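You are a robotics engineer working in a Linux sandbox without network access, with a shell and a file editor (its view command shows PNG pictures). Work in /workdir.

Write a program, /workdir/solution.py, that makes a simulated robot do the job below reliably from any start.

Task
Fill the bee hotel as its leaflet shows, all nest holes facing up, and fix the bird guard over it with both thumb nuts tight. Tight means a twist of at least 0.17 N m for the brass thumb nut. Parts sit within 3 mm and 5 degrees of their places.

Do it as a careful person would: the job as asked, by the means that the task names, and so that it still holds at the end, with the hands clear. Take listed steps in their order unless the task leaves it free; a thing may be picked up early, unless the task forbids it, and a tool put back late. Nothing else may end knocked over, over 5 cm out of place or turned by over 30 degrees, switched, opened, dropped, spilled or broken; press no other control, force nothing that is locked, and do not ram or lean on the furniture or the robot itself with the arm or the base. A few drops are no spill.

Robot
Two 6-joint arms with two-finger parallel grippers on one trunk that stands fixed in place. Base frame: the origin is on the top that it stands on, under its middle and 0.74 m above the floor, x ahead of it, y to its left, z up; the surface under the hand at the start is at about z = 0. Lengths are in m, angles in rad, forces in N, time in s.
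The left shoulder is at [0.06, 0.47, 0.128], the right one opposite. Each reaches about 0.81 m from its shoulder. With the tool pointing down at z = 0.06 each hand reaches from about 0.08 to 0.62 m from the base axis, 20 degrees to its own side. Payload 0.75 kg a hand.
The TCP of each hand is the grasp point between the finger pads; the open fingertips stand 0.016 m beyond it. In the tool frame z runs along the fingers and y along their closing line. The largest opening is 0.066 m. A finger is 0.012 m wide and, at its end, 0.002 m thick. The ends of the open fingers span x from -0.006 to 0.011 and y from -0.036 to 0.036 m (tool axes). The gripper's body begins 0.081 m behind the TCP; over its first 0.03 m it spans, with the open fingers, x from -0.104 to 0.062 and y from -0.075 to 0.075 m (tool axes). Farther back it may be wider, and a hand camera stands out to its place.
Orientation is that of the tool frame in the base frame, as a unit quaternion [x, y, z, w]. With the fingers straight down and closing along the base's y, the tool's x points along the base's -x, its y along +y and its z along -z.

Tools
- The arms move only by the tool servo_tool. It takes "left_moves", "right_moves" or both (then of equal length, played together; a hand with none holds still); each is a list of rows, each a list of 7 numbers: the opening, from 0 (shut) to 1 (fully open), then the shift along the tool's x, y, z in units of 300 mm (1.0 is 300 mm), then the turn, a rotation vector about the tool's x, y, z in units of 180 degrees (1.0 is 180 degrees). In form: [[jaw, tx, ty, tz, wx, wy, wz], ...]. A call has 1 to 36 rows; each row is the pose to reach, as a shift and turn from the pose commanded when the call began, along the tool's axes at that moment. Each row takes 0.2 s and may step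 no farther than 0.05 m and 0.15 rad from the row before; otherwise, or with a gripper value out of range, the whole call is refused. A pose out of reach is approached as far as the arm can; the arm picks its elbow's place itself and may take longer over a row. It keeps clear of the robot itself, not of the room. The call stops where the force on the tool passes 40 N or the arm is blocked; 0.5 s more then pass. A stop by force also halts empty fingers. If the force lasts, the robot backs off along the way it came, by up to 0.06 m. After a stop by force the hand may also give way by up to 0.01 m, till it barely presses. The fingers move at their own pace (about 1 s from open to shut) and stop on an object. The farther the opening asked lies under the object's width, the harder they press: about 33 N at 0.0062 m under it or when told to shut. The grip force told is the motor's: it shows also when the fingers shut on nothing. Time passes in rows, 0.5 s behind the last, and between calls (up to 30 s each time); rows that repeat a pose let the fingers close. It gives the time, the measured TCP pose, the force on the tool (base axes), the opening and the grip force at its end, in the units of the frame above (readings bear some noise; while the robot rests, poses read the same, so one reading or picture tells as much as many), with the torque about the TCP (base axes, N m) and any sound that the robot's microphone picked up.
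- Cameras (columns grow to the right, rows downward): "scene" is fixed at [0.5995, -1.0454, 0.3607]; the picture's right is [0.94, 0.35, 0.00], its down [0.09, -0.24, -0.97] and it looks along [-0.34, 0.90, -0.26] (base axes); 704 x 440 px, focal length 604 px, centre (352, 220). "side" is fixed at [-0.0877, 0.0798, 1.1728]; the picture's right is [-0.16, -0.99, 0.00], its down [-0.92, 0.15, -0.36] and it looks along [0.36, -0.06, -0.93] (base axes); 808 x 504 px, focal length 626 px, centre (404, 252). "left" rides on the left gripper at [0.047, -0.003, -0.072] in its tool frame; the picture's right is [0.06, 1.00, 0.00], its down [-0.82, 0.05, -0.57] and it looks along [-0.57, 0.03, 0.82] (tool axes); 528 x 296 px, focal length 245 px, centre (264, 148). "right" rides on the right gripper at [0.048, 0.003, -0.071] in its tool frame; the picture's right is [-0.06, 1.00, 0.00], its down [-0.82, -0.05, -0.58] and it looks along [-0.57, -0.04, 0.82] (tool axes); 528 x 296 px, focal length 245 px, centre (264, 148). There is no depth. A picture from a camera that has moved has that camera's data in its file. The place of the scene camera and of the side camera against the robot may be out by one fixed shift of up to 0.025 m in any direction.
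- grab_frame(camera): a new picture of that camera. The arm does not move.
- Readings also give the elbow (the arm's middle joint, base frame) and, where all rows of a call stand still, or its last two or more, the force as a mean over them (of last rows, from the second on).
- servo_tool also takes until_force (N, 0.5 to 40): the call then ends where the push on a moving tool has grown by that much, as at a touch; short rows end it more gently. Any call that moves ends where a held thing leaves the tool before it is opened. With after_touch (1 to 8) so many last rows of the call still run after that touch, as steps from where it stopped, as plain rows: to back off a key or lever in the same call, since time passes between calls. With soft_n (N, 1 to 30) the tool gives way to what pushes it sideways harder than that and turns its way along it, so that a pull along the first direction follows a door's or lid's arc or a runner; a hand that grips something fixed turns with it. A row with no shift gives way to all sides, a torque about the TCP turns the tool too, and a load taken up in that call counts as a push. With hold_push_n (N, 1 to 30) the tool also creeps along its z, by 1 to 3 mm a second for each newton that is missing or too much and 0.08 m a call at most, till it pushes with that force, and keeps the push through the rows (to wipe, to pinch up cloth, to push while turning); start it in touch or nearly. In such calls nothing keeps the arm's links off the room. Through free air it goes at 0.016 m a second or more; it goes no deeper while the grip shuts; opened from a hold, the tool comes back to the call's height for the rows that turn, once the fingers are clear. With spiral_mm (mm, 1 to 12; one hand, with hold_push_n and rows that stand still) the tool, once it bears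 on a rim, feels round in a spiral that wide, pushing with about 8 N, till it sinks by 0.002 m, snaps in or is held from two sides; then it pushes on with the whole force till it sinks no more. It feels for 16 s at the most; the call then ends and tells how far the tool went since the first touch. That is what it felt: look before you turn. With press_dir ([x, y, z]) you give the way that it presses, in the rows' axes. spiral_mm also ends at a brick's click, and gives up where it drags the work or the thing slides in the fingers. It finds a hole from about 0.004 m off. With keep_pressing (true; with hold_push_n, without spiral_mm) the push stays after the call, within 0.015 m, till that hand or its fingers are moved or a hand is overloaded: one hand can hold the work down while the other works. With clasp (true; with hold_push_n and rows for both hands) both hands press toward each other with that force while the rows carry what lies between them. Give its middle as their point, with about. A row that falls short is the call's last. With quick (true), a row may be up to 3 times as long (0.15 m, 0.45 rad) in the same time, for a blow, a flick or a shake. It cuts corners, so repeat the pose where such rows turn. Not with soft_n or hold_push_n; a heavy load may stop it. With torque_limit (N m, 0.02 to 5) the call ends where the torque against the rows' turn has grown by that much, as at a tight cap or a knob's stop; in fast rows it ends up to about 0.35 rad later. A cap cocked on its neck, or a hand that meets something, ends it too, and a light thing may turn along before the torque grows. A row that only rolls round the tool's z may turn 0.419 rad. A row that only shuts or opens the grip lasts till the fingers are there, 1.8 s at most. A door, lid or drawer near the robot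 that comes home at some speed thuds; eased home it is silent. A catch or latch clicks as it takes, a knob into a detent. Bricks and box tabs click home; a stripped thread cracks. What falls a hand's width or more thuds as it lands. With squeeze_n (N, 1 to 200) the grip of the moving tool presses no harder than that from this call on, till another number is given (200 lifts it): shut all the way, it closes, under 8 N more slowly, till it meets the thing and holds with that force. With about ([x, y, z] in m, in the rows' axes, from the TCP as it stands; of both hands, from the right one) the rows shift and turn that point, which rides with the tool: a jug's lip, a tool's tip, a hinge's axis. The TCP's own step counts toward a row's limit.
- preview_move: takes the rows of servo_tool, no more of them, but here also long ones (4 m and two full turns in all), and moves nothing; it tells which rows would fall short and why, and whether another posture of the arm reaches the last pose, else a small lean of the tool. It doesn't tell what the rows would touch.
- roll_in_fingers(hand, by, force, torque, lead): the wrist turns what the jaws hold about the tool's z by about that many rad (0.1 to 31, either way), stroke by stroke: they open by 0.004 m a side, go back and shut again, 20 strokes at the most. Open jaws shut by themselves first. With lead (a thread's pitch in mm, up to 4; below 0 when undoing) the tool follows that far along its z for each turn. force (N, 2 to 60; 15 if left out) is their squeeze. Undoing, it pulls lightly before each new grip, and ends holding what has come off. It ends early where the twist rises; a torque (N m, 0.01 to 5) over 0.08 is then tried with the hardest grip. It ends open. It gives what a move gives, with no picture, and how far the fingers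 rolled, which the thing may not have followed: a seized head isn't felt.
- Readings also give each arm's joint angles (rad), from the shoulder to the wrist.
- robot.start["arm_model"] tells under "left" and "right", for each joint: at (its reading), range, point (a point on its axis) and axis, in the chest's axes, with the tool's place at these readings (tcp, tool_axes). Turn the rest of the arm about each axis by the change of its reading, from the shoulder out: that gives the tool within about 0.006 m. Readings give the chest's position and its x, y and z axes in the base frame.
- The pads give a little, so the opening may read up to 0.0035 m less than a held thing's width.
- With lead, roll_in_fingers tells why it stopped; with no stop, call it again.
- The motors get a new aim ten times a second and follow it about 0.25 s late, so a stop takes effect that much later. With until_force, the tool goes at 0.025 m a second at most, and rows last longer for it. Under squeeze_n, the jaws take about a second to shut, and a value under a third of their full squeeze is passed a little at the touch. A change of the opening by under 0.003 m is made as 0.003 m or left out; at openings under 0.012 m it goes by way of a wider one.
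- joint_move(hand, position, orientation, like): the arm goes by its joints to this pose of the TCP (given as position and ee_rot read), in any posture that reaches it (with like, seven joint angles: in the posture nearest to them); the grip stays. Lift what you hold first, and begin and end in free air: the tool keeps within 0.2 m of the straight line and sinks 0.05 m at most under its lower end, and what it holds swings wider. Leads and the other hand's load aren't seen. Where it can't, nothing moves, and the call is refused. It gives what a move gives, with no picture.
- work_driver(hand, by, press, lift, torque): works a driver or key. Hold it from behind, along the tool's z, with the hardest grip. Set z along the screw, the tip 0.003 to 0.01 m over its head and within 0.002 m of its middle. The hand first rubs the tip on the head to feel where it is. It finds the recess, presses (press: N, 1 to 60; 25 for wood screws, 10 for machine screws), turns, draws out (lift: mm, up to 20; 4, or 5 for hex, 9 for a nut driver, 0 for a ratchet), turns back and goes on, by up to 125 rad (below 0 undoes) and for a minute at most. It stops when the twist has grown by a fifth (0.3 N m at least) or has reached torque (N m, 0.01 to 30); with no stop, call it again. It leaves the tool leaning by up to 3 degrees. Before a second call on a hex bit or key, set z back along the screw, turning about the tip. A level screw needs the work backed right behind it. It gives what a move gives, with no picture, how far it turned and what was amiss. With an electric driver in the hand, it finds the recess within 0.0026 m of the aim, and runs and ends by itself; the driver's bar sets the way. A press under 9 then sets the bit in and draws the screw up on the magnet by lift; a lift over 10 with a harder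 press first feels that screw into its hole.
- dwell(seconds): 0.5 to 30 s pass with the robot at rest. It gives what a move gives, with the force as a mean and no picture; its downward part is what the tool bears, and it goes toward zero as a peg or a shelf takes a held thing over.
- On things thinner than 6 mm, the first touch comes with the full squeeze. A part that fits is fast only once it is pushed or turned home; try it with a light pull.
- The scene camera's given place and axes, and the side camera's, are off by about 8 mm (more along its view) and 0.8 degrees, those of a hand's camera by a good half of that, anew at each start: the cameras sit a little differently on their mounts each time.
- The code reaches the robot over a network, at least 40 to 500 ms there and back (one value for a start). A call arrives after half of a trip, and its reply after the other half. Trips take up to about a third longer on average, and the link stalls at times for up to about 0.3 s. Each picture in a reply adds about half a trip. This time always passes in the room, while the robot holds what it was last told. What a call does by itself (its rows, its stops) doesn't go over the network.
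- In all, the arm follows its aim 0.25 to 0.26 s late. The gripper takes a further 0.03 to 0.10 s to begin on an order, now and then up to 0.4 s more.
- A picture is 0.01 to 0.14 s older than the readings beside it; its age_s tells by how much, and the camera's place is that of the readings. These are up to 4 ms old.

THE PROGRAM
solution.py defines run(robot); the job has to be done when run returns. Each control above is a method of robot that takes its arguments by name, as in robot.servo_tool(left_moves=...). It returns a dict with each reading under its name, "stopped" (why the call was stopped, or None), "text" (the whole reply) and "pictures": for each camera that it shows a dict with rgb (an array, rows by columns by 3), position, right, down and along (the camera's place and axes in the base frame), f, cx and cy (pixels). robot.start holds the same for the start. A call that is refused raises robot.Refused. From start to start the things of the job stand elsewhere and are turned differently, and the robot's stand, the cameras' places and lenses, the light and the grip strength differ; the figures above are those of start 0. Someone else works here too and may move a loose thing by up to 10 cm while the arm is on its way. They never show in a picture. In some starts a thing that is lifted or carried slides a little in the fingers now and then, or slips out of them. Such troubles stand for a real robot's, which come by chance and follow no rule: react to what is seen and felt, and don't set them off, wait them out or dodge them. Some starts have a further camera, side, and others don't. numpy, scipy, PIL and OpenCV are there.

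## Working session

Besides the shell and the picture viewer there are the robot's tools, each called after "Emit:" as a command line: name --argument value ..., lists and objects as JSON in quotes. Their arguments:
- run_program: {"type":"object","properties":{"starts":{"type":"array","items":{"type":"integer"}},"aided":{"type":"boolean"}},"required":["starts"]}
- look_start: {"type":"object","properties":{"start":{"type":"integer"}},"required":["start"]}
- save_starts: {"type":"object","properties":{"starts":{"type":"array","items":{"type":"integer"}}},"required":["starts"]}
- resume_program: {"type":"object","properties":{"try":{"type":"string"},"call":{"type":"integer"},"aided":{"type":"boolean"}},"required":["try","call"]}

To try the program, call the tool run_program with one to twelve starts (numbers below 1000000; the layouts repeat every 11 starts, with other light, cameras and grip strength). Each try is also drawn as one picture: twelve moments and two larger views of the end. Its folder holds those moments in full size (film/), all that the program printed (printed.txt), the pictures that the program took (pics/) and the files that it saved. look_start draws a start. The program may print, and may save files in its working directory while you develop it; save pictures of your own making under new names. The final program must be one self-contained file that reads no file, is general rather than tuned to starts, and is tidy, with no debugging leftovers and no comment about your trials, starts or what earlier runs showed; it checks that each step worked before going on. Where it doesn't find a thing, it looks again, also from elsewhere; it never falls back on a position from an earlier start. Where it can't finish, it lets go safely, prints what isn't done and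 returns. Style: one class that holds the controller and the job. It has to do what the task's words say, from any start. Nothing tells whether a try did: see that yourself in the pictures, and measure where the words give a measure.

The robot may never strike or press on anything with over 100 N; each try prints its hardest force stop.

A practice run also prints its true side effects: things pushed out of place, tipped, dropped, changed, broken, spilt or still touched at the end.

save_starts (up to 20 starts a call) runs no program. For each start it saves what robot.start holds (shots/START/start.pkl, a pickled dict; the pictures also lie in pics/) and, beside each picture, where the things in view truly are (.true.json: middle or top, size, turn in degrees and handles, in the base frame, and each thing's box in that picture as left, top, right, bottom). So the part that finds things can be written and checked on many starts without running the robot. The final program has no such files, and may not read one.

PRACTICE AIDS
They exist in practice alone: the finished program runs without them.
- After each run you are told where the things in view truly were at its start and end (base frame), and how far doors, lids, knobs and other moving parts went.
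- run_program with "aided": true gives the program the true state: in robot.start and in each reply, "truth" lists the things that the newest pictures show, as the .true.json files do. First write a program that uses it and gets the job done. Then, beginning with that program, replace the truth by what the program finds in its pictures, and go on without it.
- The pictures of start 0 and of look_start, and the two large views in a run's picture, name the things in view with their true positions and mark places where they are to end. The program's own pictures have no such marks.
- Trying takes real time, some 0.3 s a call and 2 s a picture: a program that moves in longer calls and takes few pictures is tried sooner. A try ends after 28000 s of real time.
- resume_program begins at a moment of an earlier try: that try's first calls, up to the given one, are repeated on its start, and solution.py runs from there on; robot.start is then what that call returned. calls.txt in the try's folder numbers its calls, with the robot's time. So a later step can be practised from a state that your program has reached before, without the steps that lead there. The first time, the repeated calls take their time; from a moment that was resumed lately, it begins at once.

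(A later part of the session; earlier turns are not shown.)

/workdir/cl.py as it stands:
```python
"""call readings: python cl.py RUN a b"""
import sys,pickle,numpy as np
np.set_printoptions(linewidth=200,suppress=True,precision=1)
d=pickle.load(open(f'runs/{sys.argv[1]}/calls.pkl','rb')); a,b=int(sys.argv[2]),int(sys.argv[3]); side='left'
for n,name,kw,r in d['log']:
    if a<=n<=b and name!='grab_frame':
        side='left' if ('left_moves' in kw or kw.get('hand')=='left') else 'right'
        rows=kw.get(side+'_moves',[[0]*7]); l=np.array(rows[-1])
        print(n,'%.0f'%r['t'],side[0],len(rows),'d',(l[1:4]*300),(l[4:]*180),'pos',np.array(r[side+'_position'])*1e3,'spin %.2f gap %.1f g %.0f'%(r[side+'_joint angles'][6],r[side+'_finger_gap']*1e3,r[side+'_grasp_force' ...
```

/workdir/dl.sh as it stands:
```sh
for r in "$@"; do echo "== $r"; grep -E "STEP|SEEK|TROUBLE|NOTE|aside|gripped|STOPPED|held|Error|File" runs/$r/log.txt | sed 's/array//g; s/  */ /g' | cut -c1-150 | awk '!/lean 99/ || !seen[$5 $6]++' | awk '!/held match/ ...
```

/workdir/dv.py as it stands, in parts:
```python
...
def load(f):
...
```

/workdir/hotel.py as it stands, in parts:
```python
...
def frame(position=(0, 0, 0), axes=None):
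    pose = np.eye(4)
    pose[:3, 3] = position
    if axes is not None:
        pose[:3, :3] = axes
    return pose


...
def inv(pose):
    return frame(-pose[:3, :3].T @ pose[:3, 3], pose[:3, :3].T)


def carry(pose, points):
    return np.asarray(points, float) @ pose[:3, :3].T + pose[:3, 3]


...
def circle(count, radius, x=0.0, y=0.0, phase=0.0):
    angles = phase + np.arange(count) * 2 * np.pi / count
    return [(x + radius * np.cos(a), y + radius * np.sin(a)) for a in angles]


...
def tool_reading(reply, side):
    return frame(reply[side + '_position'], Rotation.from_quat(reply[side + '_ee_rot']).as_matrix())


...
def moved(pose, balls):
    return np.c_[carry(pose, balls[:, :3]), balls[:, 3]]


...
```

```bash
cd /workdir; cat src/b_parts.py
```

```text
# ---------------------------------------------------------------- the things of the job (mm)

RIM, FLOOR, POST, STUD, POST_X, BAR = 72.0, 12.0, 116.0, 137.0, 103.0, 7.0
CLAMP, THREAD = 122.0, 127.7  # a nut's height when it is tight, and where its thread takes
CELL_X, CELL_Y, GROOVE_X, HOLE_XY = 64.0, 32.0, 32.0, 12.5


def case_shape():
    model = shape()
    near, far = GROOVE_X - 7.5, GROOVE_X + 7.5
    quarter = [(near, 57), (near, 62.5), (far, 62.5), (far, 57), (89, 57), (89, 7.5), (94.5, 7.5)]
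    half = quarter + [(x, -y) for x, y in quarter[::-1]]
    inner = half + [(-x, y) for x, y in half[::-1]]
    wide, deep = 111.4, 75.4
    add_outline(model, inner, RIM)
    add_outline(model, rectangle(-wide, wide, -deep, deep), RIM)
    add_uprights(model, inner, FLOOR, RIM)
    add_uprights(model, [(-wide, -deep), (wide, -deep)], 0, RIM)
    add_outline(model, rectangle(-89, 89, -57, 57), FLOOR)
    add_line(model, (-wide, deep, 0), (-wide, -deep, 0), (wide, -deep, 0), (wide, deep, 0))
    add_prism(model, [(-wide, -deep), (wide, -deep), (wide, deep), (0, 140), (-wide, deep)], 0, FLOOR)
    for s in (-1, 1):
        add_prism(model, rectangle(-wide, wide, s * 62.5, s * deep), 0, RIM)
        add_prism(model, rectangle(s * 94.5, s * wide, -deep, deep), 0, RIM)
        add_prism(model, rectangle(-near, near, s * 57, s * deep), 0, RIM)
        for t in (-1, 1):
            add_prism(model, rectangle(t * far, t * wide, s * 57, s * deep), 0, RIM)
            add_prism(model, rectangle(t * 89, t * wide, s * 7.5, s * deep), 0, RIM)
        roof = [(0, 140), (s * 128, 65.4), (s * 134, 75.7), (0, 153)]
        add_prism(model, roof, 0, 94.7)
        add_line(model, *[(x, y, 94.7) for x, y in roof])
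        add_uprights(model, roof[1:3], 0, 94.7)
        add_rod(model, s * POST_X, 0, 6, RIM, POST)
        add_ring(model, s * POST_X, 0, POST, 6)
        add_rod(model, s * POST_X, 0, 2.95, POST, STUD)
    return model


def long_shape():
    """Its two notches open upward and have chamfered mouths."""
    model = shape()
    board = rectangle(-93.5, 93.5, -7, 7)
    add_prism(model, board, 0, 30)
    add_outline(model, board, 0)
    add_uprights(model, board, 0, 60)
    steps = [-93.5, -GROOVE_X - 7.5, -GROOVE_X + 7.5, GROOVE_X - 7.5, GROOVE_X + 7.5, 93.5]
    for i in (0, 2, 4):
        top = rectangle(steps[i] + 1.5 * (i > 0), steps[i + 1] - 1.5 * (i < 4), -7, 7)
        add_prism(model, rectangle(steps[i], steps[i + 1], -7, 7), 30, 58)
        add_prism(model, top, 30, 60)
        add_outline(model, top, 60)
    for i in (1, 3):
        notch = rectangle(steps[i], steps[i + 1], -7, 7)
        add_outline(model, notch, 30)
        add_uprights(model, notch, 30, 58)
    for x in steps[1:5]:
        add_line(model, (x, -7, 58), (x, 7, 58))
    return model


def short_shape():
    model = shape()
    add_solid(model, rectangle(-61.5, 61.5, -7, 7), 30, 60, foot=False)
    add_outline(model, rectangle(-7.5, 7.5, -7, 7), 30)
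    for s in (-1, 1):
        leg = rectangle(s * 7.5, s * 61.5, -7, 7)
        add_prism(model, leg, 0, 60)
        add_outline(model, leg, 0)
        add_uprights(model, leg, 0, 30)
    return model


def loft_shape():
    """The origin lies under the knob."""
    model = shape()
    add_solid(model, [(-100.5, -22), (100.5, -22), (100.5, -18.5), (0, 39.4), (-100.5, -18.5)], 0, 54.8)
    add_rod(model, 0, 0, 7.8, 55, 82)
    add_ring(model, 0, 0, 80, 8)
    for s in (-1, 1):
        add_outline(model, rectangle(s * 27.3, s * 33, -16.8, 10.7), 55)
        add_outline(model, rectangle(s * 52.4, s * 58.1, -16.8, -3.8), 55)
    return model


def guard_shape():
    model = shape()
    add_solid(model, rectangle(-114, 114, -11, 11), 0, BAR)
    add_solid(model, rectangle(-70.5, 70.5, -7.8, 7.8), BAR, 20, foot=False)
    add_prism(model, rectangle(-91.5, 91.5, -59.5, 59.5), 0.2, 5, opaque=False)
    for s in (-1, 1):
        add_ring(model, s * POST_X, 0, BAR, 3.05)
        add_wire(model, (-87, s * 57.9, 3.9), (87, s * 57.9, 3.9), 1.4)
        add_wire(model, (s * 90, -55, 3.9), (s * 90, 55, 3.9), 1.4)
        add_wire(model, (-88, s * 33.8, 3.9), (88, s * 33.8, 3.9), 0.55)
    for x in np.arange(-3, 4) * 22.55:
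        add_wire(model, (x, -56, 3.9), (x, 56, 3.9), 0.55)
    return model


def block_shape(height, places, radius):
    model = shape()
    add_solid(model, rectangle(-24, 24, -24, 24), 0, height)
    for x in places:
        for y in places:
            add_bore(model, x, y, height, radius)
    return model


def log_shape():
    model = shape()
    add_rod(model, 0, 0, 24, 0, 80)
    add_ring(model, 0, 0, 0, 24)
    add_ring(model, 0, 0, 80, 24)
    for x, y in [(0, 0)] + circle(6, 13.5):
        add_bore(model, x, y, 80, 2.9)
    return model


def bundle_shape(rings, radius, bore):
    model = shape()
    for x, y in [(0, 0)] + [place for ring in rings for place in circle(*ring)]:
        add_bore(model, x, y, 80.5, bore)
    for x, y in circle(*rings[-1]):
        add_rod(model, x, y, radius, 0, 80)
        add_ring(model, x, y, 0, radius)
    add_rod(model, 0, 0, rings[-1][1], 0, 80, outline=False)
    return model


def round_shape(radius, bottom, top):
    model = shape()
    add_rod(model, 0, 0, radius, bottom, top)
    for z in (bottom, top):
        add_ring(model, 0, 0, z, radius)
    return model


def tube_shape():
    model = round_shape(6, 0, 84)
    add_bore(model, 0, 0, 84, 4)
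    return model


def nut_shape():
    model = round_shape(12.7, 4, 14)
    add_ring(model, 0, 0, 14, 2.9)
    add_rod(model, 0, 0, 6.3, 0, 4, outline=False)
    add_ring(model, 0, 0, 0, 6.3)
    add_ring(model, 0, 0, 0, 2.9)
    return model


def rack_shape():
    model = shape()
    add_solid(model, rectangle(-85.6, 85.6, -18.3, 18.3), 0, 22.7)
    return model


def finger_shape(gap):
    """The edges of the fingers that the hand's camera sees against the room, in the tool's axes."""
    model = shape()
    half = gap / MM / 2
    for s in (-1, 1):
        add_line(model, (14.25, s * (half + 13.9), -12), (8.56, s * (half + 1.86), 16))
        add_line(model, (8.56, s * half, 16), (-1.33, s * half, 16.1), (-15.5, s * (half + 3.86), -24))
    return model


def finger_hulls(gap):
    half = gap / MM / 2
    blade = [(x, y, 16) for x in (-1.3, 8.6) for y in (0, 1.9)] + [(x, y, -42) for x in (-22, 20.4) for y in (5, 27)]
    root = [(x, y, z) for x, z in ((26.4, -42), (23, -38), (-9, -38), (-9, -60), (21, -60)) for y in (2, 45)]
    return [(np.array(hull) + [0, half, 0]) * [MM, s * MM, MM] for s in (-1, 1) for hull in (blade, root)]


def leaflet_shape(slope=60 * DEG):
    """A wedge whose z runs along the front edge, y up and x away from the reader."""
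    model = shape()
    x, y = 297 * np.cos(slope), 297 * np.sin(slope)
    add_prism(model, [(0, 0), (x, 0), (x, y)], -210, 210)
    add_line(model, (0, 0.6, -210), (0, 0.6, 210), (x, y + 0.6, 210), (x, y + 0.6, -210), (0, 0.6, -210))
    for z in (-210, 210):
        add_line(model, (0, 0.6, z), (40, 0.6, z))
    return model


def fixtures_shape(arms):
    """The table, the arms' feet and the mast."""
    model = shape()
    add_prism(model, rectangle(-2000, 2000, -2000, 2000), -100, 0)
    for radius, height in ((56, 25), (42, 90), (30, 700)):
        add_rod(model, 0, 0, radius, 0, height)
    for arm in arms:
        add_rod(model, *arm.shoulder[:2] / MM, 105, 0, 25)
        add_rod(model, *arm.shoulder[:2] / MM, 85, 0, 170)
    return model


def define(model, level, folds, count=1, rest=np.eye(4)):
    """A kind of thing. It is sought by its edges at the height level, and looks the same folds times in a turn."""
    corners = np.concatenate(model.hulls)
    points, middle = np.r_[model.points[::6], corners], (corners.min(0) + corners.max(0)) / 2
    return Rec(model=model, level=level * MM, folds=folds, count=count, rest=rest, turns=None,
               corners=corners, middle=middle, height=corners[:, 2].max(),
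               radius=np.linalg.norm(corners[:, :2], axis=1).max(), balls=np.c_[points, np.zeros(len(points))])


def part(model, level, folds, width, holds, foot, slack, count=1, facings=2, entry=RIM, drop=0, squeeze=200, pad=9,
         spots=None, turns=(1, 1, 0, 1, 1, 2)):
    """A kind of part. It is gripped across width at one of the points holds, the first being the best.

    Its foot meets the mouth of its seat at the height entry, with slack to each side, and it may slide the last drop.
    When it has fallen it is gripped at one of the spots. With its x, y, z, -x, -y or -z upward, turns tells how many
    quarter turns stand it up.
    """
    kind = define(model, level, folds, count)
    vars(kind).update(width=width * MM, holds=np.array(holds) * MM, foot=np.c_[foot, np.zeros(len(foot))] * MM,
                      slack=slack * MM, facings=facings, entry=entry * MM, drop=drop * MM, squeeze=squeeze,
                      pad=np.array([2.5, 0, pad]) * MM, spots=np.array(spots or holds) * MM, turns=turns)
    return kind


def divider(model, length, holds, spots, count):
    return part(model, 60, 2, 14, [(x, 0, z) for z in (38, 48) for x in holds], rectangle(-length / 2, length / 2, -7, 7),
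                0.5, count, spots=[(x, 0, 30) for x in spots], turns=(1, 2, 0, 1, 2, 2))


def filling(model, height, folds, width):
    square = folds == 4
    return part(model, height, folds, width, [(0, 0, height - 15)], rectangle(-24, 24, -24, 24) if square else [(0, 0)],
                1, facings=4 if square else 24, drop=9, spots=[(0, 0, height / 2 + z) for z in (0, -12, 12, -25, 25)])


KINDS = {
    'case': define(case_shape(), RIM, 1),
    'leaflet': define(leaflet_shape(), 0.6, 1, rest=frame(axes=rot((np.pi / 2, 0, 0)))),
    'rack': define(rack_shape(), 22.7, 2),
    'long divider': divider(long_shape(), 187, [0], [0, -16, 16, -52, 52], 1),
    'short divider': divider(short_shape(), 123, [-22, 22], [-17, 17, -40, 40], 2),
    'loft': part(loft_shape(), 55, 1, 16, [(0, 0, 66)], [(-100, -22), (100, -22), (0, 39)], 1.2, facings=24, entry=94.7),
    'guard': part(guard_shape(), BAR, 2, 16, [(0, 0, 16)], [(-POST_X, 0), (POST_X, 0)], 0.7, entry=STUD,
                  turns=(9, 9, 0, 9, 9, 9)),
    'tube holder': filling(block_shape(76, (-HOLE_XY, HOLE_XY), 6.2), 76, 4, 48),
    'oak block': filling(block_shape(80, (-15, 0, 15), 3.4), 80, 4, 48),
    'blue block': filling(block_shape(80, (-16.5, -5.5, 5.5, 16.5), 1.7), 80, 4, 48),
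    'birch log': filling(log_shape(), 80, 6, 48),
    'bamboo bundle': filling(bundle_shape([(6, 15.6)], 7.8, 4.87), 80, 6, 47),
    'reed bundle': filling(bundle_shape([(6, 9.4), (12, 18.7)], 4.8, 2.78), 80, 6, 47),
    'tube': part(tube_shape(), 84, 24, 12, [(0, 0, 70)], [(0, 0)], 0.5, count=4, facings=24, entry=FLOOR + 76, drop=5,
                 squeeze=8, spots=[(0, 0, z) for z in (42, 28, 56, 14, 70)]),
    'nut': part(nut_shape(), 14, 24, 25, [(0, 0, 9)], [(0, 0)], 0.6, count=2, facings=24, entry=STUD, pad=10.5,
                spots=[(0, 0, z) for z in (9, 7, 11, 5.5)])}
CASE = KINDS['case'].model


def make_thing(name, pose):
    """A thing that sits in another has that for its host, and its seat in the host's axes.

    Its berths are the hosts and seats into which it may have slipped, and tried holds the grips taken where it stands.
    """
    return Rec(name=name, kind=KINDS[name], model=KINDS[name].model, pose=pose, host=None, seat=None, lost=False,
               berths=[], tried=[])


def heights(kind, pose):
    return carry(pose, kind.corners)[:, 2]


def stands(thing):
    """Whether a thing sits in a seat, or upright on the table."""
    return bool(thing.host) or (tilt_of(thing.pose) < 6 * DEG and thing.pose[2, 3] < 5 * MM)


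def seat(x, y, yaw=0.0, z=FLOOR):
    return flat(x * MM, y * MM, yaw * DEG, z * MM)


# What the leaflet shows, in its order: each part with its seat in the case, whose roof lies toward +y.
FILLING = [
    ('long divider', seat(0, 0)), ('short divider', seat(-GROOVE_X, 0, 90)), ('short divider', seat(GROOVE_X, 0, 90)),
    ('loft', seat(0, 98.7)),
    ('bamboo bundle', seat(-CELL_X, CELL_Y)), ('blue block', seat(0, CELL_Y)), ('reed bundle', seat(CELL_X, CELL_Y)),
    ('oak block', seat(-CELL_X, -CELL_Y)), ('tube holder', seat(0, -CELL_Y)), ('birch log', seat(CELL_X, -CELL_Y))]
```

```bash
cd /workdir; python cl.py 020_start1 377 387; ls runs/020_start1/pics | sed -n '/^3[89]/p' | head -30; python - <<'E'
import pickle
d=pickle.load(open('runs/020_start1/calls.pkl','rb'))
for n,name,kw,r in d['log']:
    if n in (381,382,383,385): print(n,name,r.get('right_joint angles'),r.get('right_elbow'),r.get('left_position'),r.get('left_elbow'),r['text'][:500])
E
```

```text
377 819 r 8 d [5.8 0.9 6.8] [-0.1 -0.  -0. ] pos [370.2  -1.  101.9] spin -0.22 gap 32.0 g 0 F [1.6 2.9 5.1] Tz 0.14 
378 821 r 8 d [1.4 0.5 0.2] [-0.   0.3  0.3] pos [369.3  -1.3 101.2] spin -0.19 gap 32.0 g 0 F [0.6 2.7 6. ] Tz 0.04 
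379 822 r 1 d [0. 0. 0.] [0. 0. 0.] pos [369.2  -1.7 100.5] spin -0.20 gap 13.5 g 20 F [-0.3  1.2  7.3] Tz 0.01 
380 824 r 5 d [-35.3  -5.2 -39.4] [ 0.7 -2.5  0.5] pos [371.2  -3.1 126. ] spin -0.17 gap 13.5 g 20 F [ 1.8  3.  -7.1] Tz -0.04 
382 829 r 19 d [  25.2   83.9 -139.9] [  5.8  15.2 -80.3] pos [241.9 -55.9 219.4] spin -0.87 gap 13.5 g 20 F [ 3.2 13.9  2.8] Tz -0.19 
383 833 r 22 d [-45.  183.5  73.9] [  7.8  10.9 -76.3] pos [ 159.2 -105.9   95.3] spin -0.94 gap 13.5 g 20 F [ 1.4 -0.4  1. ] Tz 0.25 stopped in row 20 (right hand): the force on the tool passed
385 837 r 18 d [-39.8  12.2  17.6] [-2.1 -3.9 -2.8] pos [ 163.4 -109.7   94.2] spin -0.99 gap 13.8 g 20 F [-0.2 -3.9  1.7] Tz 0.33 stopped in row 16 (right hand): the force on the tool passed
387 841 r 18 d [-40.    4.7  16.1] [-1.7 -3.6 -0.5] pos [ 162.5 -111.    94.7] spin -0.99 gap 13.8 g 20 F [ 2.1 -0.7  0.8] Tz 0.4 stopped in row 16 (right hand): the force on the tool passed
385_left.json
385_left.png
390_left.json
390_left.png
398_left.json
398_left.png
381 grab_frame None None None None taken
382 servo_tool [1.34, 0.002, 0.0, 1.737, -0.531, 0.962, -0.871] [0.0739, -0.4119, 0.4279] [0.296, 0.5091, 0.2892] [0.0059, 0.4609, 0.4289] t: 828.8
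left_position: [0.296, 0.5091, 0.2892]
left_ee_rot: [-0.067, 0.998, -0.002, -0.001]
left_wrist_force: [2.3, 0.2, 0.3]
left_ft_torque: [0.01, 0.0, 0.0]
left_finger_gap: 0.066
left_grasp_force: 0.1
left_joint angles: [-0.168, -0.375, 0.0, 1.745, 0.003, 1.775, -0.033]
left_elbow: [0.0059, 0.4609, 0.4289]
right_position: [0.2419, -0.0559, 0.2194]
right_ee_rot: [0.886, -0.334, 0.186, -0.262]
right_wrist_force: [3.2, 13.9, 2.8]
right_ft_torque: [-0.2, 0.15, -0.19]
right_finger_gap: 0.0135
rig
383 servo_tool [1.686, 0.005, 0.0, 2.374, -1.426, 0.792, -0.942] [0.053, -0.4089, 0.428] [0.2958, 0.5089, 0.2892] [0.0059, 0.4609, 0.4289] t: 833.4
left_position: [0.2958, 0.5089, 0.2892]
left_ee_rot: [-0.067, 0.998, -0.002, -0.001]
left_wrist_force: [1.9, -0.4, 3.1]
left_ft_torque: [-0.05, 0.34, 0.0]
left_finger_gap: 0.066
left_grasp_force: 0.0
left_joint angles: [-0.168, -0.375, 0.0, 1.745, 0.003, 1.775, -0.033]
left_elbow: [0.0059, 0.4609, 0.4289]
right_position: [0.1592, -0.1059, 0.0953]
right_ee_rot: [0.85, 0.26, 0.431, -0.157]
right_wrist_force: [1.4, -0.4, 1.0]
right_ft_torque: [-0.41, 0.82, 0.25]
right_finger_gap: 0.0135
ri
385 servo_tool [1.674, -0.002, 0.0, 2.384, -1.426, 0.785, -0.986] [0.0539, -0.411, 0.4279] [0.2958, 0.5089, 0.2889] [0.0059, 0.4609, 0.4289] t: 837.4
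left_position: [0.2958, 0.5089, 0.2889]
left_ee_rot: [-0.067, 0.998, -0.002, -0.001]
left_wrist_force: [1.6, -0.6, 2.0]
left_ft_torque: [-0.05, 0.26, 0.0]
left_finger_gap: 0.066
left_grasp_force: 0.0
left_joint angles: [-0.168, -0.375, 0.0, 1.745, 0.003, 1.773, -0.033]
left_elbow: [0.0059, 0.4609, 0.4289]
right_position: [0.1634, -0.1097, 0.0942]
right_ee_rot: [0.846, 0.275, 0.433, -0.145]
right_wrist_force: [-0.2, -3.9, 1.7]
right_ft_torque: [-0.52, 0.86, 0.33]
right_finger_gap: 0.0138
```

```bash
cd /workdir; ls runs/020_start1/pics | grep scene | head -30 | tr '\n' ' '; ls runs/020_start1/film; sed -n '383,386p' runs/020_start1/calls.txt | cut -c1-200
```

```text
000_scene.json 000_scene.png 109_scene.json 109_scene.png 287_scene.json 287_scene.png 306_scene.json 306_scene.png 432_scene.json 432_scene.png 434_scene.json 434_scene.png 436_scene.json 436_scene.png 438_scene.json 438_scene.png 440_scene.json 440_scene.png 442_scene.json 442_scene.png 444_scene.json 444_scene.png 446_scene.json 446_scene.png 448_scene.json 448_scene.png 450_scene.json 450_scene.png 452_scene.json 452_scene.png 00_0s.png
01_50s.png
02_86s.png
03_168s.png
04_272s.png
05_423s.png
06_544s.png
07_754s.png
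08_842s.png
09_857s.png
10_870s.png
11_878s.png
383 833.4 s servo_tool
384 833.5 s grab_frame
385 837.4 s servo_tool
386 837.5 s grab_frame
```

View /workdir/runs/020_start1/pics/432_scene.png

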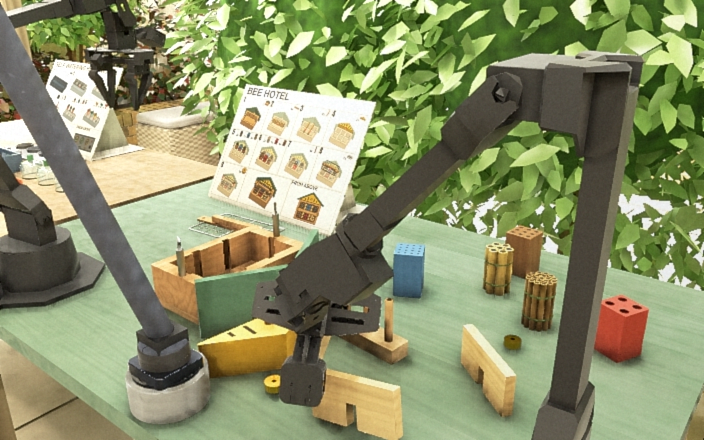

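View /workdir/runs/020_start1/film/08_842s.png

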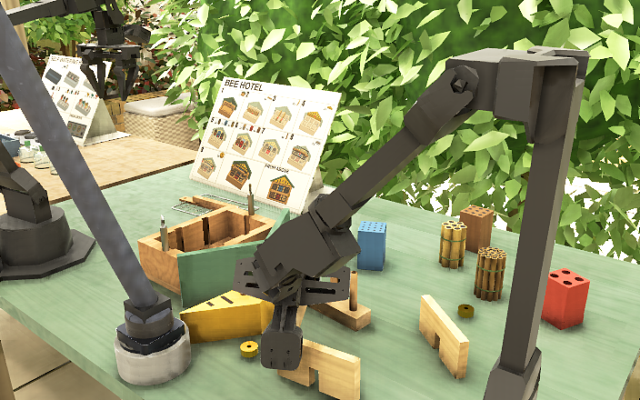

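```bash
cd /workdir; cat > t28.py <<'E'
import sys,pickle,json,cv2,numpy as np
import hotel as H
run,n,pic=sys.argv[1],int(sys.argv[2]),sys.argv[3]; side=sys.argv[4]
d=pickle.load(open(f'runs/{run}/calls.pkl','rb'))
r=[r for m,name,kw,r in d['log'] if m==n][0]
T=H.tool_reading(r,side); print(T.round(3))
J=json.load(open(f'runs/{run}/pics/{pic}.json')); print(J)
im=cv2.resize(cv2.imread(f'runs/{run}/pics/{pic}.png'),None,fx=2,fy=2,interpolation=cv2.INTER_CUBIC)
C=H.frame(J['position'],np.c_[J['right'],J['down'],J['along']])
for b in H.moved(H.inv(C)@T,H.PALM):
    u=(J['f']*b[:2]/b[2]+[J['cx'],J['cy']])*2
    cv2.circle(im,tuple(u.round().astype(int).tolist()),int(2*J['f']*b[3]/b[2]),(255,0,255),1)
for k,c in enumerate([(0,0,255),(0,255,0),(255,0,0)]):
    P=H.carry(H.inv(C)@T,np.array([[0,0,0],np.eye(3)[k]*.05])); u=((J['f']*P[:,:2]/P[:,2:]+[J['cx'],J['cy']])*2).round().astype(int).tolist()
    cv2.line(im,tuple(u[0]),tuple(u[1]),c,2)
cv2.imwrite('v/a.png',im[350:880,350:1000])
E
python t28.py 020_start1 383 432_scene right
```

```text
[[ 0.494  0.577  0.651  0.159]
 [ 0.307 -0.816  0.491 -0.106]
 [ 0.814 -0.043 -0.579  0.095]
 [ 0.     0.     0.     1.   ]]
{'position': [-0.3507, -0.5958, 0.4831], 'right': [0.6213, -0.7836, 0.0], 'down': [-0.2837, -0.2249, -0.9322], 'along': [0.7304, 0.5791, -0.362], 'f': 604.4, 'cx': 352.0, 'cy': 220.0, 'age_s': 0.066}
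```

View /workdir/v/a.png

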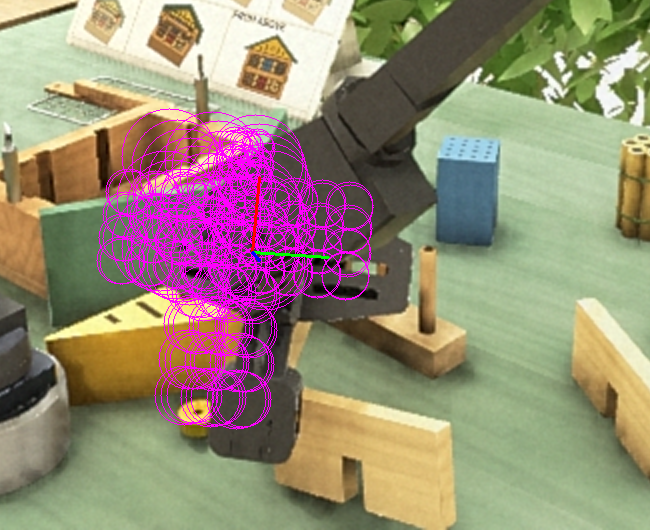

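```bash
cd /workdir; cat t23.py; cat t25.py; ls runs/020_start3/vw | tail -3; ls runs/020_start3/pics | grep scene.png
```

```text
import pickle,glob,sys,time,numpy as np,cv2
from hotel import *
np.set_printoptions(precision=1,suppress=True,linewidth=170)
def scene(run,call,name,pose=None):
    S=pickle.load(open(sorted(glob.glob(f'runs/{run}/state_0.pkl'))[0],'rb')); arms=[Rec(**a) for a in S['arms']]
    f=max(x for x in glob.glob(f'runs/{run}/vw/*.pkl') if int(x[-8:-4])<=call); D=pickle.load(open(f,'rb'))
    T=[make_thing(n,p) for n,p,s in D['things']]
    th=[t for t in T if t.name==name and tilt_of(t.pose)>.2][0]
    return arms,T,th,Rec(model=fixtures_shape(arms),pose=np.eye(4))
def top(T,th,span=.2):
    im=np.full((400,400,3),255,np.uint8); c=carry(th.pose,th.kind.middle)[:2]
    for t in T:
        for h in t.model.hulls:
            p=(carry(t.pose,h)[:,:2]-c)/span*200; cv2.polylines(im,[cv2.convexHull(np.int32(np.c_[200-p[:,1],200-p[:,0]]))],True,(0,0,255) if t is th else (0,0,0))
    return im
if __name__=='__main__':
  ims=[]
  for run,call,name in [('019_start0',274,'tube'),('019_start0',313,'long divider'),('019_start3',342,'bamboo bundle'),('019_start3',342,'short divider')]:
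    arms,T,th,fx=scene(run,call,name); ims.append(top(T,th)); P=solids([t for t in T if t is not th]+[fx])
    G=[p for a in arms for p in grips_on_fallen(a,th)]; R=np.array([room_about(p,th.pose,P) for p in G])
    print(name,len(G),'with room',(R>.0003).sum(),'best',R.max()*1e3,'free table',sum(room_about(p,th.pose,solids([fx]))>.0003 for p in G))
  cv2.imwrite('v/a.png',np.hstack(ims))
from t23 import *
for run,call,name in [('019_start0',274,'tube'),('019_start0',313,'long divider'),('019_start3',342,'bamboo bundle'),('019_start3',342,'short divider')]:
    arms,T,th,fx=scene(run,call,name); P=solids([t for t in T if t is not th]+[fx]); t0=time.time()
    p=plan_push(arms,th,P); print(name,'push',p and (p.arm.side,p.shift*1e3,p.gap,p.pose[:3,2]),'%.0fs'%(time.time()-t0)); t0=time.time()
    for o in T:
        if o is not th and o.kind.turns and stands(o) and o.name!='tube' and np.linalg.norm(o.pose[:2,3]-th.pose[:2,3])<.1+o.kind.radius+th.kind.radius:
            p=plan_clearing(arms,th,o,solids([t for t in T if t is not th and t is not o]+[fx])); print('   clear',o.name,p and (p.arm.side,p.goal[:2,3]*1e3),'%.0fs'%(time.time()-t0))
import sv
for run,a,b in [('019_start3',88,111),('019_start3',248,271),('019_start1',224,247)]:
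    S=pickle.load(open(f'runs/{run}/state_0.pkl','rb')); arms=[Rec(**x) for x in S['arms']]; fx=Rec(model=fixtures_shape(arms),pose=np.eye(4))
    V=[sv.loadv(run,n) for n in sorted(int(x[-8:-4]) for x in glob.glob(f'runs/{run}/vw/*.pkl')) if a<n<=b]
    T=V[0].things; th=max([t for t in T if t.name=='nut'],key=lambda t:t.pose[2,3]); K=[t for t in T if t is not th]
    f=find_anyhow(V,th,K,fx,th.pose[:2,3].copy()); print('nut %.2f'%f.match,f.count,carry(f.pose,th.kind.middle)*1e3,tilt_of(f.pose)/DEG)
    th.pose=f.pose; P=solids(K+[fx]); S=make_yard(arms,th.kind,P); t0=time.time()
    for k in range(3):
            p=plan_righting(S,th,k); print(k,'%.0fs'%(time.time()-t0))
            if p: print('   plan turns',k,p.arm.side,'cost %.1f'%p.cost,'lean %.0f -> %.0f'%tuple(np.arccos(-(x@p.grip)[2,2])/DEG for x in (th.pose,p.goal))); break
0260.pkl
0262.pkl
0264.pkl
000_scene.png
109_scene.png
139_scene.png
141_scene.png
239_scene.png
257_scene.png
304_scene.png
```

```bash
cd /workdir; sh dl.sh 020_start0 020_start2 020_start4 020_start5
```

```text
== 020_start0
84 191 gripped 13.10 32.90
86 193 held match 0.48/0.93 n 224 [ 0.68 0.23 -17.6 0.12 0.2 -0.03] gap 13.10
89 202 STEP drop long divider left lean 0
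108 243 SEEK [('long divider', 0.91, 1443, ([187., 211., 7.]), 90)]
108 243 STEP up long divider left lean 40 tilt 89.78 90.00 cost 2.92
119 278 gripped 58.90 33.20
121 280 aside long divider [100. 200. 94.] tilt 90.00
153 364 SEEK [('long divider', 0.8, 2368, ([100., 199., 94.]), 90)]
153 364 STEP up long divider right lean 45 tilt 90.09 0.00 cost 1.33
160 386 gripped 13.40 32.40
162 388 aside long divider [100. 175. 30.] tilt 0.00
190 463 SEEK [('long divider', 0.84, 1890, ([100., 177., 30.]), 0)]
190 463 NOTE stands
203 495 gripped 47.40 32.80
208 506 STEP drop tube holder left lean 0
225 542 SEEK [('tube holder', 0.86, 467, ([ 432., -683., 24.]), 90)]
244 591 SEEK [('tube holder', 0.8, 1599, ([ 431., -683., 24.]), 90)]
244 591 STEP up tube holder right lean 40 tilt 89.81 0.00 cost 0.67
253 622 gripped 47.40 33.50
255 624 aside tube holder [ 600. -275. 38.] tilt 0.00
278 678 SEEK [('tube holder', 0.93, 1151, ([ 601., -274., 38.]), 1)]
278 678 NOTE stands
== 020_start2
83 171 gripped 23.90 22.20
88 180 STEP drop nut left lean 0
111 231 SEEK [('nut', 0.72, 329, ([213., -54., 7.]), 178)]
111 231 STEP up nut right lean 45 tilt 177.78 90.00 cost 3.59
118 257 gripped 23.80 22.00
120 258 aside nut [ 100. -175. 13.] tilt 90.00
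151 336 SEEK [('nut', 0.89, 304, ([ 99., -174., 13.]), 91)]
151 336 STEP up nut right lean 45 tilt 91.30 0.00 cost 1.56
162 367 gripped 23.40 22.10
164 368 held match 0.53/0.69 n 52 [-0.5 -1.18 -1.54 -5.16 2.03 0.05] gap 23.40
164 368 aside nut [ 100. -175. 7.] tilt 0.00
193 435 SEEK [('nut', 0.9, 334, ([ 101., -174., 7.]), 0)]
193 435 NOTE stands
206 464 gripped 47.30 21.80
211 474 STEP drop blue block left lean 0
233 520 SEEK [('blue block', 0.79, 808, ([266., -55., 24.]), 89)]
254 574 SEEK [('blue block', 0.75, 1969, ([266., -55., 24.]), 89)]
254 574 STEP up blue block right lean 15 tilt 89.23 90.00 cost 1.76
261 598 gripped 47.50 21.80
263 600 aside blue block [ 300. -450. 24.] tilt 90.00
288 654 SEEK [('blue block', 0.82, 1158, ([ 301., -451., 24.]), 90)]
288 654 STEP up blue block right lean 40 tilt 89.73 0.00 cost 0.74
298 682 gripped 47.30 21.90
300 684 aside blue block [ 575. -475. 40.] tilt 0.00
322 732 SEEK [('blue block', 0.92, 1285, ([ 574., -475., 41.]), 0)]
322 732 NOTE stands
== 020_start4
85 154 gripped 12.90 33.00
90 162 STEP drop short divider left lean 0
106 188 SEEK [('short divider', 0.86, 943, ([ 342., -106., 21.]), 90), ('short divider', 0.86, 943, ([ 342., -106., 21.]), 90)]
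106 188 SEEK [('short divider', 0.82, 533, ([ 368., -123., 7.]), 90)]
127 244 SEEK [('short divider', 0.87, 2035, ([ 342., -106., 20.]), 90)]
127 244 STEP up short divider right lean 0 tilt 89.77 90.00 cost 2.42
134 266 gripped 58.80 33.10
136 268 aside short divider [ 300. -425. 7.] tilt 90.00
160 313 SEEK [('short divider', 0.69, 1237, ([ 299., -424., 7.]), 91)]
160 313 STEP up short divider right lean 40 tilt 90.59 90.00 cost 3.90
169 336 gripped 58.80 33.40
171 338 aside short divider [100. 225. 62.] tilt 90.00
202 409 SEEK [('short divider', 0.83, 1356, ([ 98., 227., 62.]), 90)]
202 409 STEP up short divider left lean 40 tilt 90.05 0.00 cost 1.79
211 434 gripped 13.20 33.00
213 436 aside short divider [100. 225. 30.] tilt 0.00
246 506 SEEK [('short divider', 0.88, 1238, ([100., 224., 30.]), 0)]
246 506 STEP up short divider right lean 40 tilt 90.05 90.00 cost 5.05
256 532 gripped 58.80 32.80
258 534 aside short divider [ 300. -425. 62.] tilt 90.00
285 587 SEEK [('short divider', 0.72, 1499, ([ 302., -426., 62.]), 90)]
285 587 STEP up short divider right lean 45 tilt 89.61 0.00 cost 2.08
293 608 gripped 13.20 33.00
295 610 aside short divider [ 300. -425. 30.] tilt 0.00
322 663 SEEK [('short divider', 0.65, 1309, ([ 301., -426., 32.]), 0)]
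322 663 NOTE stands
335 690 gripped 11.20 9.10
340 699 STEP drop tube left lean 0
358 729 SEEK [('tube', 0.89, 367, ([ 290., -252., 6.]), 90)]
358 729 STEP up tube right lean 40 tilt 90.13 90.00 cost 6.78
367 757 gripped 11.50 5.90
369 758 aside tube [575. -75. 42.] tilt 180.00
393 814 SEEK [('tube', 0.83, 263, ([577., -74., 42.]), 0)]
393 814 NOTE stands
== 020_start5
82 162 gripped 15.20 33.10
87 172 STEP drop guard left lean 0
104 202 SEEK [('guard', 0.86, 2943, ([446., 250., 9.]), 0)]
104 202 NOTE stands
116 230 gripped 13.30 33.40
121 239 STEP drop long divider left lean 0
140 276 SEEK [('long divider', 0.94, 1209, ([197., 281., 6.]), 89)]
159 319 SEEK [('long divider', 0.94, 2721, ([197., 281., 6.]), 90)]
159 319 STEP up long divider left lean 40 tilt 89.56 90.00 cost 4.28
169 352 gripped 58.90 32.80
171 354 aside long divider [100. 225. 94.] tilt 90.00
199 421 SEEK [('long divider', 0.79, 2086, ([100., 224., 93.]), 90)]
199 421 STEP up long divider left lean 40 tilt 89.98 0.00 cost 2.22
209 450 gripped 13.30 32.60
211 452 aside long divider [100. 225. 30.] tilt 0.00
242 523 SEEK [('long divider', 0.83, 1863, ([ 99., 222., 29.]), 0)]
242 523 NOTE stands
```

```bash
cd /workdir; sed -n '/^358 /,/^393 /p' runs/020_start4/log.txt | grep -v '~' | cut -c1-200 | head -50; ls runs/020_start4/vw | tail -22 | tr '\n' ' '; cat src/d_hull.py
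```

```text
358 729   review case match 0.76 n 1162 [-0.35  0.25 -0.36 -0.35  0.25  0.35]
358 729   review short divider match 0.89 n 426 [0.42 0.81 0.09 0.33 0.16 0.12]
358 729   review nut match 0.96 n 194 [-0.29  0.36 -0.67  1.1   0.94 -0.  ]
358 729   review oak block match 0.69 n 621 [ 0.61  0.54  0.46 -0.72 -1.3  -0.21]
358 729   review bamboo bundle match 0.81 n 547 [ 0.11 -0.06 -0.08 -0.02 -0.2  -0.55]
358 729   review rack match 0.93 n 887 [-0.79  0.78  1.01  0.16  0.08 -0.14]
358 729 SEEK [('tube', 0.89, 367, array([ 290., -252.,    6.]), 90)]
358 729 STEP up tube right lean 40 tilt 90.13 90.00 cost 6.78
363 749   sight tube match 0.83 n 96 [-0.82  0.5  -2.48 -0.2  -0.17  0.  ]
366 755   approached 2 [-0.53  0.01  0.71] 0.53
367 757   gripped 11.50 5.90
369 758   held match 0.81/0.84 n 46 [ 0.07  0.86  0.46  1.1  -0.5   0.33] gap 11.50
369 758   aside tube [575. -75.  42.] tilt 180.00
373 771   held match 0.88/0.84 n 45 [-0.27  0.06  0.26  0.2   0.22 -0.22] gap 11.50
374 774   approached 1 [ 0.11 -0.6  -1.44] 0.65
0318.pkl 0320.pkl 0322.pkl 0328.pkl 0331.pkl 0337.pkl 0344.pkl 0346.pkl 0348.pkl 0350.pkl 0352.pkl 0354.pkl 0356.pkl 0358.pkl 0363.pkl 0369.pkl 0373.pkl 0381.pkl 0386.pkl 0388.pkl 0390.pkl 0393.pkl 

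# ---------------------------------------------------------------- finding what has fallen

def covered(view, things):
    """The pixels that these things take up, with a margin."""
    mask = np.zeros(view.free.shape, np.uint8)
    for thing in things:
        for hull in thing.model.hulls:
            points = carry(inv(view.camera) @ thing.pose, hull)
            ahead, behind = points[points[:, 2] > 0.02], points[points[:, 2] <= 0.02, None]
            if len(ahead) and np.ptp(hull[:, 0]) < 1:
                cuts = ahead + (behind - ahead) * (ahead[:, 2:] - 0.02) / (ahead - behind)[..., 2:]
                pixels = project(view, np.r_[ahead, cuts.reshape(-1, 3)])
                cv2.fillConvexPoly(mask, cv2.convexHull(pixels.round().astype(np.int32)), 1)
    return cv2.dilate(mask, np.ones((5, 5), np.uint8)) > 0


def table_points(view):
    """Where each pixel's ray meets the table's plane."""
    pixels = np.dstack(np.meshgrid(np.arange(view.size[0]), np.arange(view.size[1])))
    rays = np.dstack([(pixels - view.centre) / view.f, np.ones(view.free.shape)]) @ view.camera[:3, :3].T
    return view.camera[:2, 3] + rays[..., :2] * view.camera[2, 3] / np.maximum(-rays[..., 2:], 0.05)


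def silhouettes(views, things):
    """For each picture a map: -1 where it shows bare table, 1 where something unknown hides the table, else 0."""
    maps, grounds, votes = [], [], np.zeros((2, 150, 200))
    for view in views:
        ground = table_points(view)
        clear = (view.free > 0) & ~covered(view, things) & (np.linalg.norm(ground - view.camera[:2, 3], axis=2) < 0.7)
        colour = np.log(cv2.GaussianBlur(view.rgb, (0, 0), 1.0) + 6)
        hue = colour[..., ::2] - colour[..., 1:2]
        sure = clear & (np.abs(ground - (0.35, 0)) < (0.3, 0.6)).all(2)
        change = np.linalg.norm(hue - np.median(hue[sure], 0), axis=2) if sure.sum() > 2000 else None
        bare = clear & False if change is None else change < np.clip(3.5 * np.median(change[sure]), 0.08, 0.16)
        cells = np.clip((ground + (0.4, 1.0)) / 0.01, 0, (149, 199)).astype(int)
        for vote, shown in zip(votes, (clear & bare, clear & ~bare)):
            vote[cells[shown, 0], cells[shown, 1]] += 1
        maps.append(clear * (change is not None) * np.where(bare, -1, 1))
        grounds.append(cells)
    count, labels, stats, _ = cv2.connectedComponentsWithStats(cv2.morphologyEx((votes[0] > votes[1]).astype(np.uint8), cv2.MORPH_OPEN, None))
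    table = np.zeros(labels.shape, np.uint8)
    wide = np.isin(labels, 1 + np.flatnonzero(stats[1:, 4] > 0.15 * stats[1:, 4].max(initial=0)))
    if wide.any():
        cv2.fillConvexPoly(table, cv2.convexHull(cv2.findNonZero(wide.astype(np.uint8))), 1)
    table = cv2.erode(table, None)
    return [np.pad((each * table[cells[..., 0], cells[..., 1]])[1:-1, 1:-1], 1).astype(np.float32) for each, cells in zip(maps, grounds)]


def refine_in_views(views, model, pose, things, reaches=(4, 3, 2, 1.5, 1.5), apart=2.0):
    """Moves a pose in the room onto the edges of several pictures at once."""
    near = [thing for thing in things if np.linalg.norm(thing.pose[:2, 3] - pose[:2, 3]) < 0.22]
    shots = [(view, inv(view.camera), seen_from(view, near)) for view in views]

    def terms_at(pose, reach):
        return np.concatenate([edge_terms(view, model, back @ pose, others, reach, apart) for view, back, others in shots])

    return refine(terms_at, pose, pose, spread(6, 6, 6, 8, 8, 8), reaches)


def hollowness(views, model, pose, things):
    """How much darker than their rims a model's bores look, in the mean of the views that face them."""
    shades = []
    for view, bore in product(views, model.bores):
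        local = inv(view.camera) @ pose
        points = carry(local, bore)
        pixels = project(view, points)
        if (unit(points[0]) @ local[:3, 2] < -0.35 and (pixels > 0).all() and (pixels < view.size).all()
                and sample(view.free, pixels).min() > 0.5
                and not any(hidden(*other, points, 0).any() for other in seen_from(view, things))):
            light = np.log(sample(view.rgb, pixels).sum(1) + 20)
            shades.append(light[6:].mean() - light[:6].mean() - 0.08)
    return np.sum(shades) / (len(shades) + 0.5)


def right_way_round(views, kind, pose, things):
    """Fits a pose and those with the thing turned end for end. Gives the one whose fine edges and bores match best."""
    ways = [pose @ frame(kind.middle, rot(turn)) @ frame(-kind.middle) for turn in np.pi * np.diag([1, 1, 0])]
    fits = [refine_in_views(views, kind.model, way, things) for way in ways]

    def merit(fit):
        sunk = max(-heights(kind, fit.pose).min() - 1.5 * MM, 0)
        fine = refine_in_views(views, kind.model, fit.pose, things, (1.5,), 0)
        return fine.match + 0.5 * hollowness(views, kind.model, fit.pose, things) - sunk / 0.02

    return max(fits, key=merit)


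def strange_edges(view, things):
    """The picture's edge field without the edges of these things."""
    mask = np.zeros(view.free.shape, np.uint8)
    for thing in things:
        pixels = seen_edges(view, thing.model, inv(view.camera) @ thing.pose, spacing=1.5, apart=0).pixels.round().astype(int)
        mask[pixels[:, 1], pixels[:, 0]] = 1
    mask[[0, -1]] = mask[:, [0, -1]] = 1
    return edge_field(view, 0) * (1 - cv2.dilate(mask, np.ones((3, 3), np.uint8)))[..., None]


def aspects(kind, count=160, samples=28):
    """For many directions from a thing's middle, some samples of the edges that are seen from there."""
    height, turn = 1 - (2 * np.arange(count) + 1) / count, np.arange(count) * np.pi * (3 - np.sqrt(5))
    directions = np.c_[np.sqrt(1 - height ** 2)[:, None] * np.c_[np.cos(turn), np.sin(turn)], height]
    view = Rec(f=245, centre=np.array([200, 200]), size=np.array([400, 400]), free=np.ones((400, 400)))
    tables = []
    for direction in directions:
        across = np.cross(direction, UP) / np.linalg.norm(direction[:2])
        pose = inv(frame(kind.middle + 0.27 * direction, np.c_[across, np.cross(-direction, across), -direction]))
        points, tangents, _ = contour(kind.model, pose)
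        index = seen_edges(view, kind.model, pose, spacing=2, apart=0).index
        index = index[np.linspace(0, len(index) - 1, samples).astype(int)]
        tables.append(np.r_[points[index], points[index] + tangents[index] * MM] - kind.middle)
    return directions.astype(np.float32), np.float32(tables)


def rate_cloud(views, layers, aspect, axes, middles):
    """How well each pose of a cloud fits the edges and silhouettes that are stacked in each view's layers."""
    directions, tables = aspect
    total = 0
    for view, layer in zip(views, layers):
        back = inv(view.camera)
        turns, places = np.float32(back[:3, :3] @ axes), np.float32(carry(back, middles))[:, None]
        points = tables[np.argmin((places @ turns)[:, 0] @ directions.T, 1)] @ turns.transpose(0, 2, 1)
        pixels, ahead = np.split(project(view, points + places), 2, 1)
        run, found = ahead - pixels, sample(layer, pixels)
        along = found[..., 0] * (run[..., 1] ** 2 - run[..., 0] ** 2) - 2 * found[..., 1] * run[..., 0] * run[..., 1]
        inner = sample(layer, 0.7 * pixels + 0.3 * project(view, places))[..., 2]
        outer = sample(layer, 1.6 * pixels - 0.6 * project(view, places))[..., 2]
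        filled = np.minimum(inner, 0.3 * inner) - 0.2 * np.maximum(outer, 0)
        total = total + (along / ((run ** 2).sum(2) + 0.01) + filled).mean(1)
    return total / len(views)


def strange_places(views, maps, centre, span):
    """The points of the room where the pictures agree that something unknown is."""
    ticks = np.arange(-span, span, 0.006)
    points = np.stack(np.meshgrid(centre[0] + ticks, centre[1] + ticks, [0.005, 0.012, 0.024, 0.04, 0.06]), -1).reshape(len(ticks), -1, 3)
    votes = np.array([sample(each, project(view, carry(inv(view.camera), points))) for view, each in zip(views, maps)])
    points = points[np.minimum(votes, 3 * votes).sum(0) > 2.5]
    return points[np.unique(points[:, :2].round(2), axis=0, return_index=True)[1]]


def scatter(kind, places, things, count, rng):
    """A cloud of poses at these places, half of them as a thing may rest on a level top, each let down onto what is there."""
    tops = np.zeros((600, 600), np.float32)
    hulls = [carry(thing.pose, hull) for thing in things for hull in thing.model.hulls]
    for hull in sorted(hulls, key=lambda hull: hull[:, 2].max()):
        cv2.fillConvexPoly(tops, cv2.convexHull(np.int32((hull[:, :2] + (0.5, 0.9)) / 0.003)), hull[:, 2].max())
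    axes = Rotation.random(count, random_state=rng).as_matrix()
    rests = Rotation.from_euler('x', rng.integers(4, size=(count // 2, 1)) * np.pi / 2).as_matrix()
    axes[::2] = Rotation.from_rotvec(rng.uniform(0, 2 * np.pi, (count // 2, 1)) * UP).as_matrix() @ rests
    middles = places[rng.integers(len(places), size=count)] * (1 - UP) + rng.normal(size=(count, 3)) * 0.004 * (1 - UP)
    corners = rng.permutation(kind.corners)[:40] - kind.middle
    points = np.r_[corners, corners * 0.5] @ axes.transpose(0, 2, 1) + middles[:, None]
    middles[:, 2] = (sample(cv2.erode(tops, None), (points[..., :2] + (0.5, 0.9)) / 0.003) - points[..., 2]).max(1)
    return axes, middles


def leaders(axes, middles, score, count, apart):
    """The indices of the best poses of a cloud, no more than a few from one place and posture."""
    cells = np.c_[middles / apart, 1.5 * np.abs(axes[:, :, 2])].round()
    order = np.argsort(-score)[:30 * count]
    return order[np.sort(np.unique(cells[order], axis=0, return_index=True)[1])[:count]]


def fallen_guesses(views, kind, things, fixtures, centre):
    """Poses near a place in which a kind of thing might lie, any way up and on anything."""
    rng, aspect = np.random.default_rng(0), aspects(kind)
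    maps = silhouettes(views, things + [fixtures])
    fields = [strange_edges(view, things) for view in views]
    around = np.r_[centre, 0] + rng.normal(size=(3000, 3)) * 0.05
    strange = strange_places(views, maps, centre, 0.3)
    places = np.r_[around, strange[rng.integers(len(strange), size=3000)]] if len(strange) else around
    axes, middles = scatter(kind, places, things, 30000, rng)
    size = np.linalg.norm(kind.corners - kind.middle, axis=1).max()
    for blur, kept in ((4, 400), (3.5, 300), (3, 200), (2.5, 150), (2, 100), (1.5, 60), (1.2, 30), (1, 8)):
        layers = []
        for field, each in zip(fields, maps):
            field = cv2.GaussianBlur(field, (0, 0), blur) * blur
            layers.append(np.dstack([field / (0.7 + np.linalg.norm(field, axis=2, keepdims=True)), cv2.GaussianBlur(each, (0, 0), blur / 2)]))
        score = rate_cloud(views, layers, aspect, axes, middles)
        best = leaders(axes, middles, score, kept, 0.008)
        index = np.repeat(best, 8000 // kept if blur > 1 else 1)
        jitter = rng.normal(size=(len(index), 6)) * 0.9 * MM * blur * (np.diff(index, prepend=-1) == 0)[:, None]
        axes, middles = Rotation.from_rotvec(jitter[:, 3:] * 1.5 / size).as_matrix() @ axes[index], middles[index] + jitter[:, :3]
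    return [frame(middle, turn) @ frame(-kind.middle) for turn, middle in zip(axes, middles)]


def unknown_places(views, things, fixtures):
    """The middles of the patches where something unknown lies on the table."""
    points = strange_places(views, silhouettes(views, things + [fixtures]), (0.3, 0), 0.66)[:, :2] if views else []
    places = []
    while len(points) > 3:
        near = np.linalg.norm(points - points[:, None], axis=2)
        lead = np.argmax((near < 0.02).sum(1))
        if (near[lead] < 0.02).sum() > 3:
            places.append(points[near[lead] < 0.02].mean(0))
        points = points[near[lead] > 0.05]
    return places


def intrudes(kind, pose, things):
    """Whether a thing at this pose would lie largely inside others."""
    planes = solids(things)
    points = carry(pose, np.concatenate([(hull + hull.mean(0)) / 2 for hull in kind.model.hulls]))
    return np.mean(((planes[..., :3] @ points.T - planes[..., 3:]).max(1) < -MM).any(0)) > 0.3


def find_anyhow(views, thing, things, fixtures, centre):
    """The best fit of a lost thing: where it was, in one of its berths, or near a place, upright or fallen."""
    kind = thing.kind
    poses = [thing.pose] + [host.pose @ seat for host, seat in thing.berths]
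    span = 0.2 + kind.radius
    poses += [guess.pose for guess in level_guesses(views, [thing.name], things, centre - span, centre + span)]
    if kind.turns:
        poses += fallen_guesses(views, kind, things, fixtures, centre)
    others = [other for other in things if not any(other is host for host, _ in thing.berths)]
    fits = [refine_in_views(views, kind.model, pose, things) for pose in poses]
    for fit in fits:
        fit.match *= not intrudes(kind, fit.pose, others)
    best = max(fits, key=evidence)
    return right_way_round(views, kind, best.pose, things) if kind.turns and best.match > 0.45 else best
```

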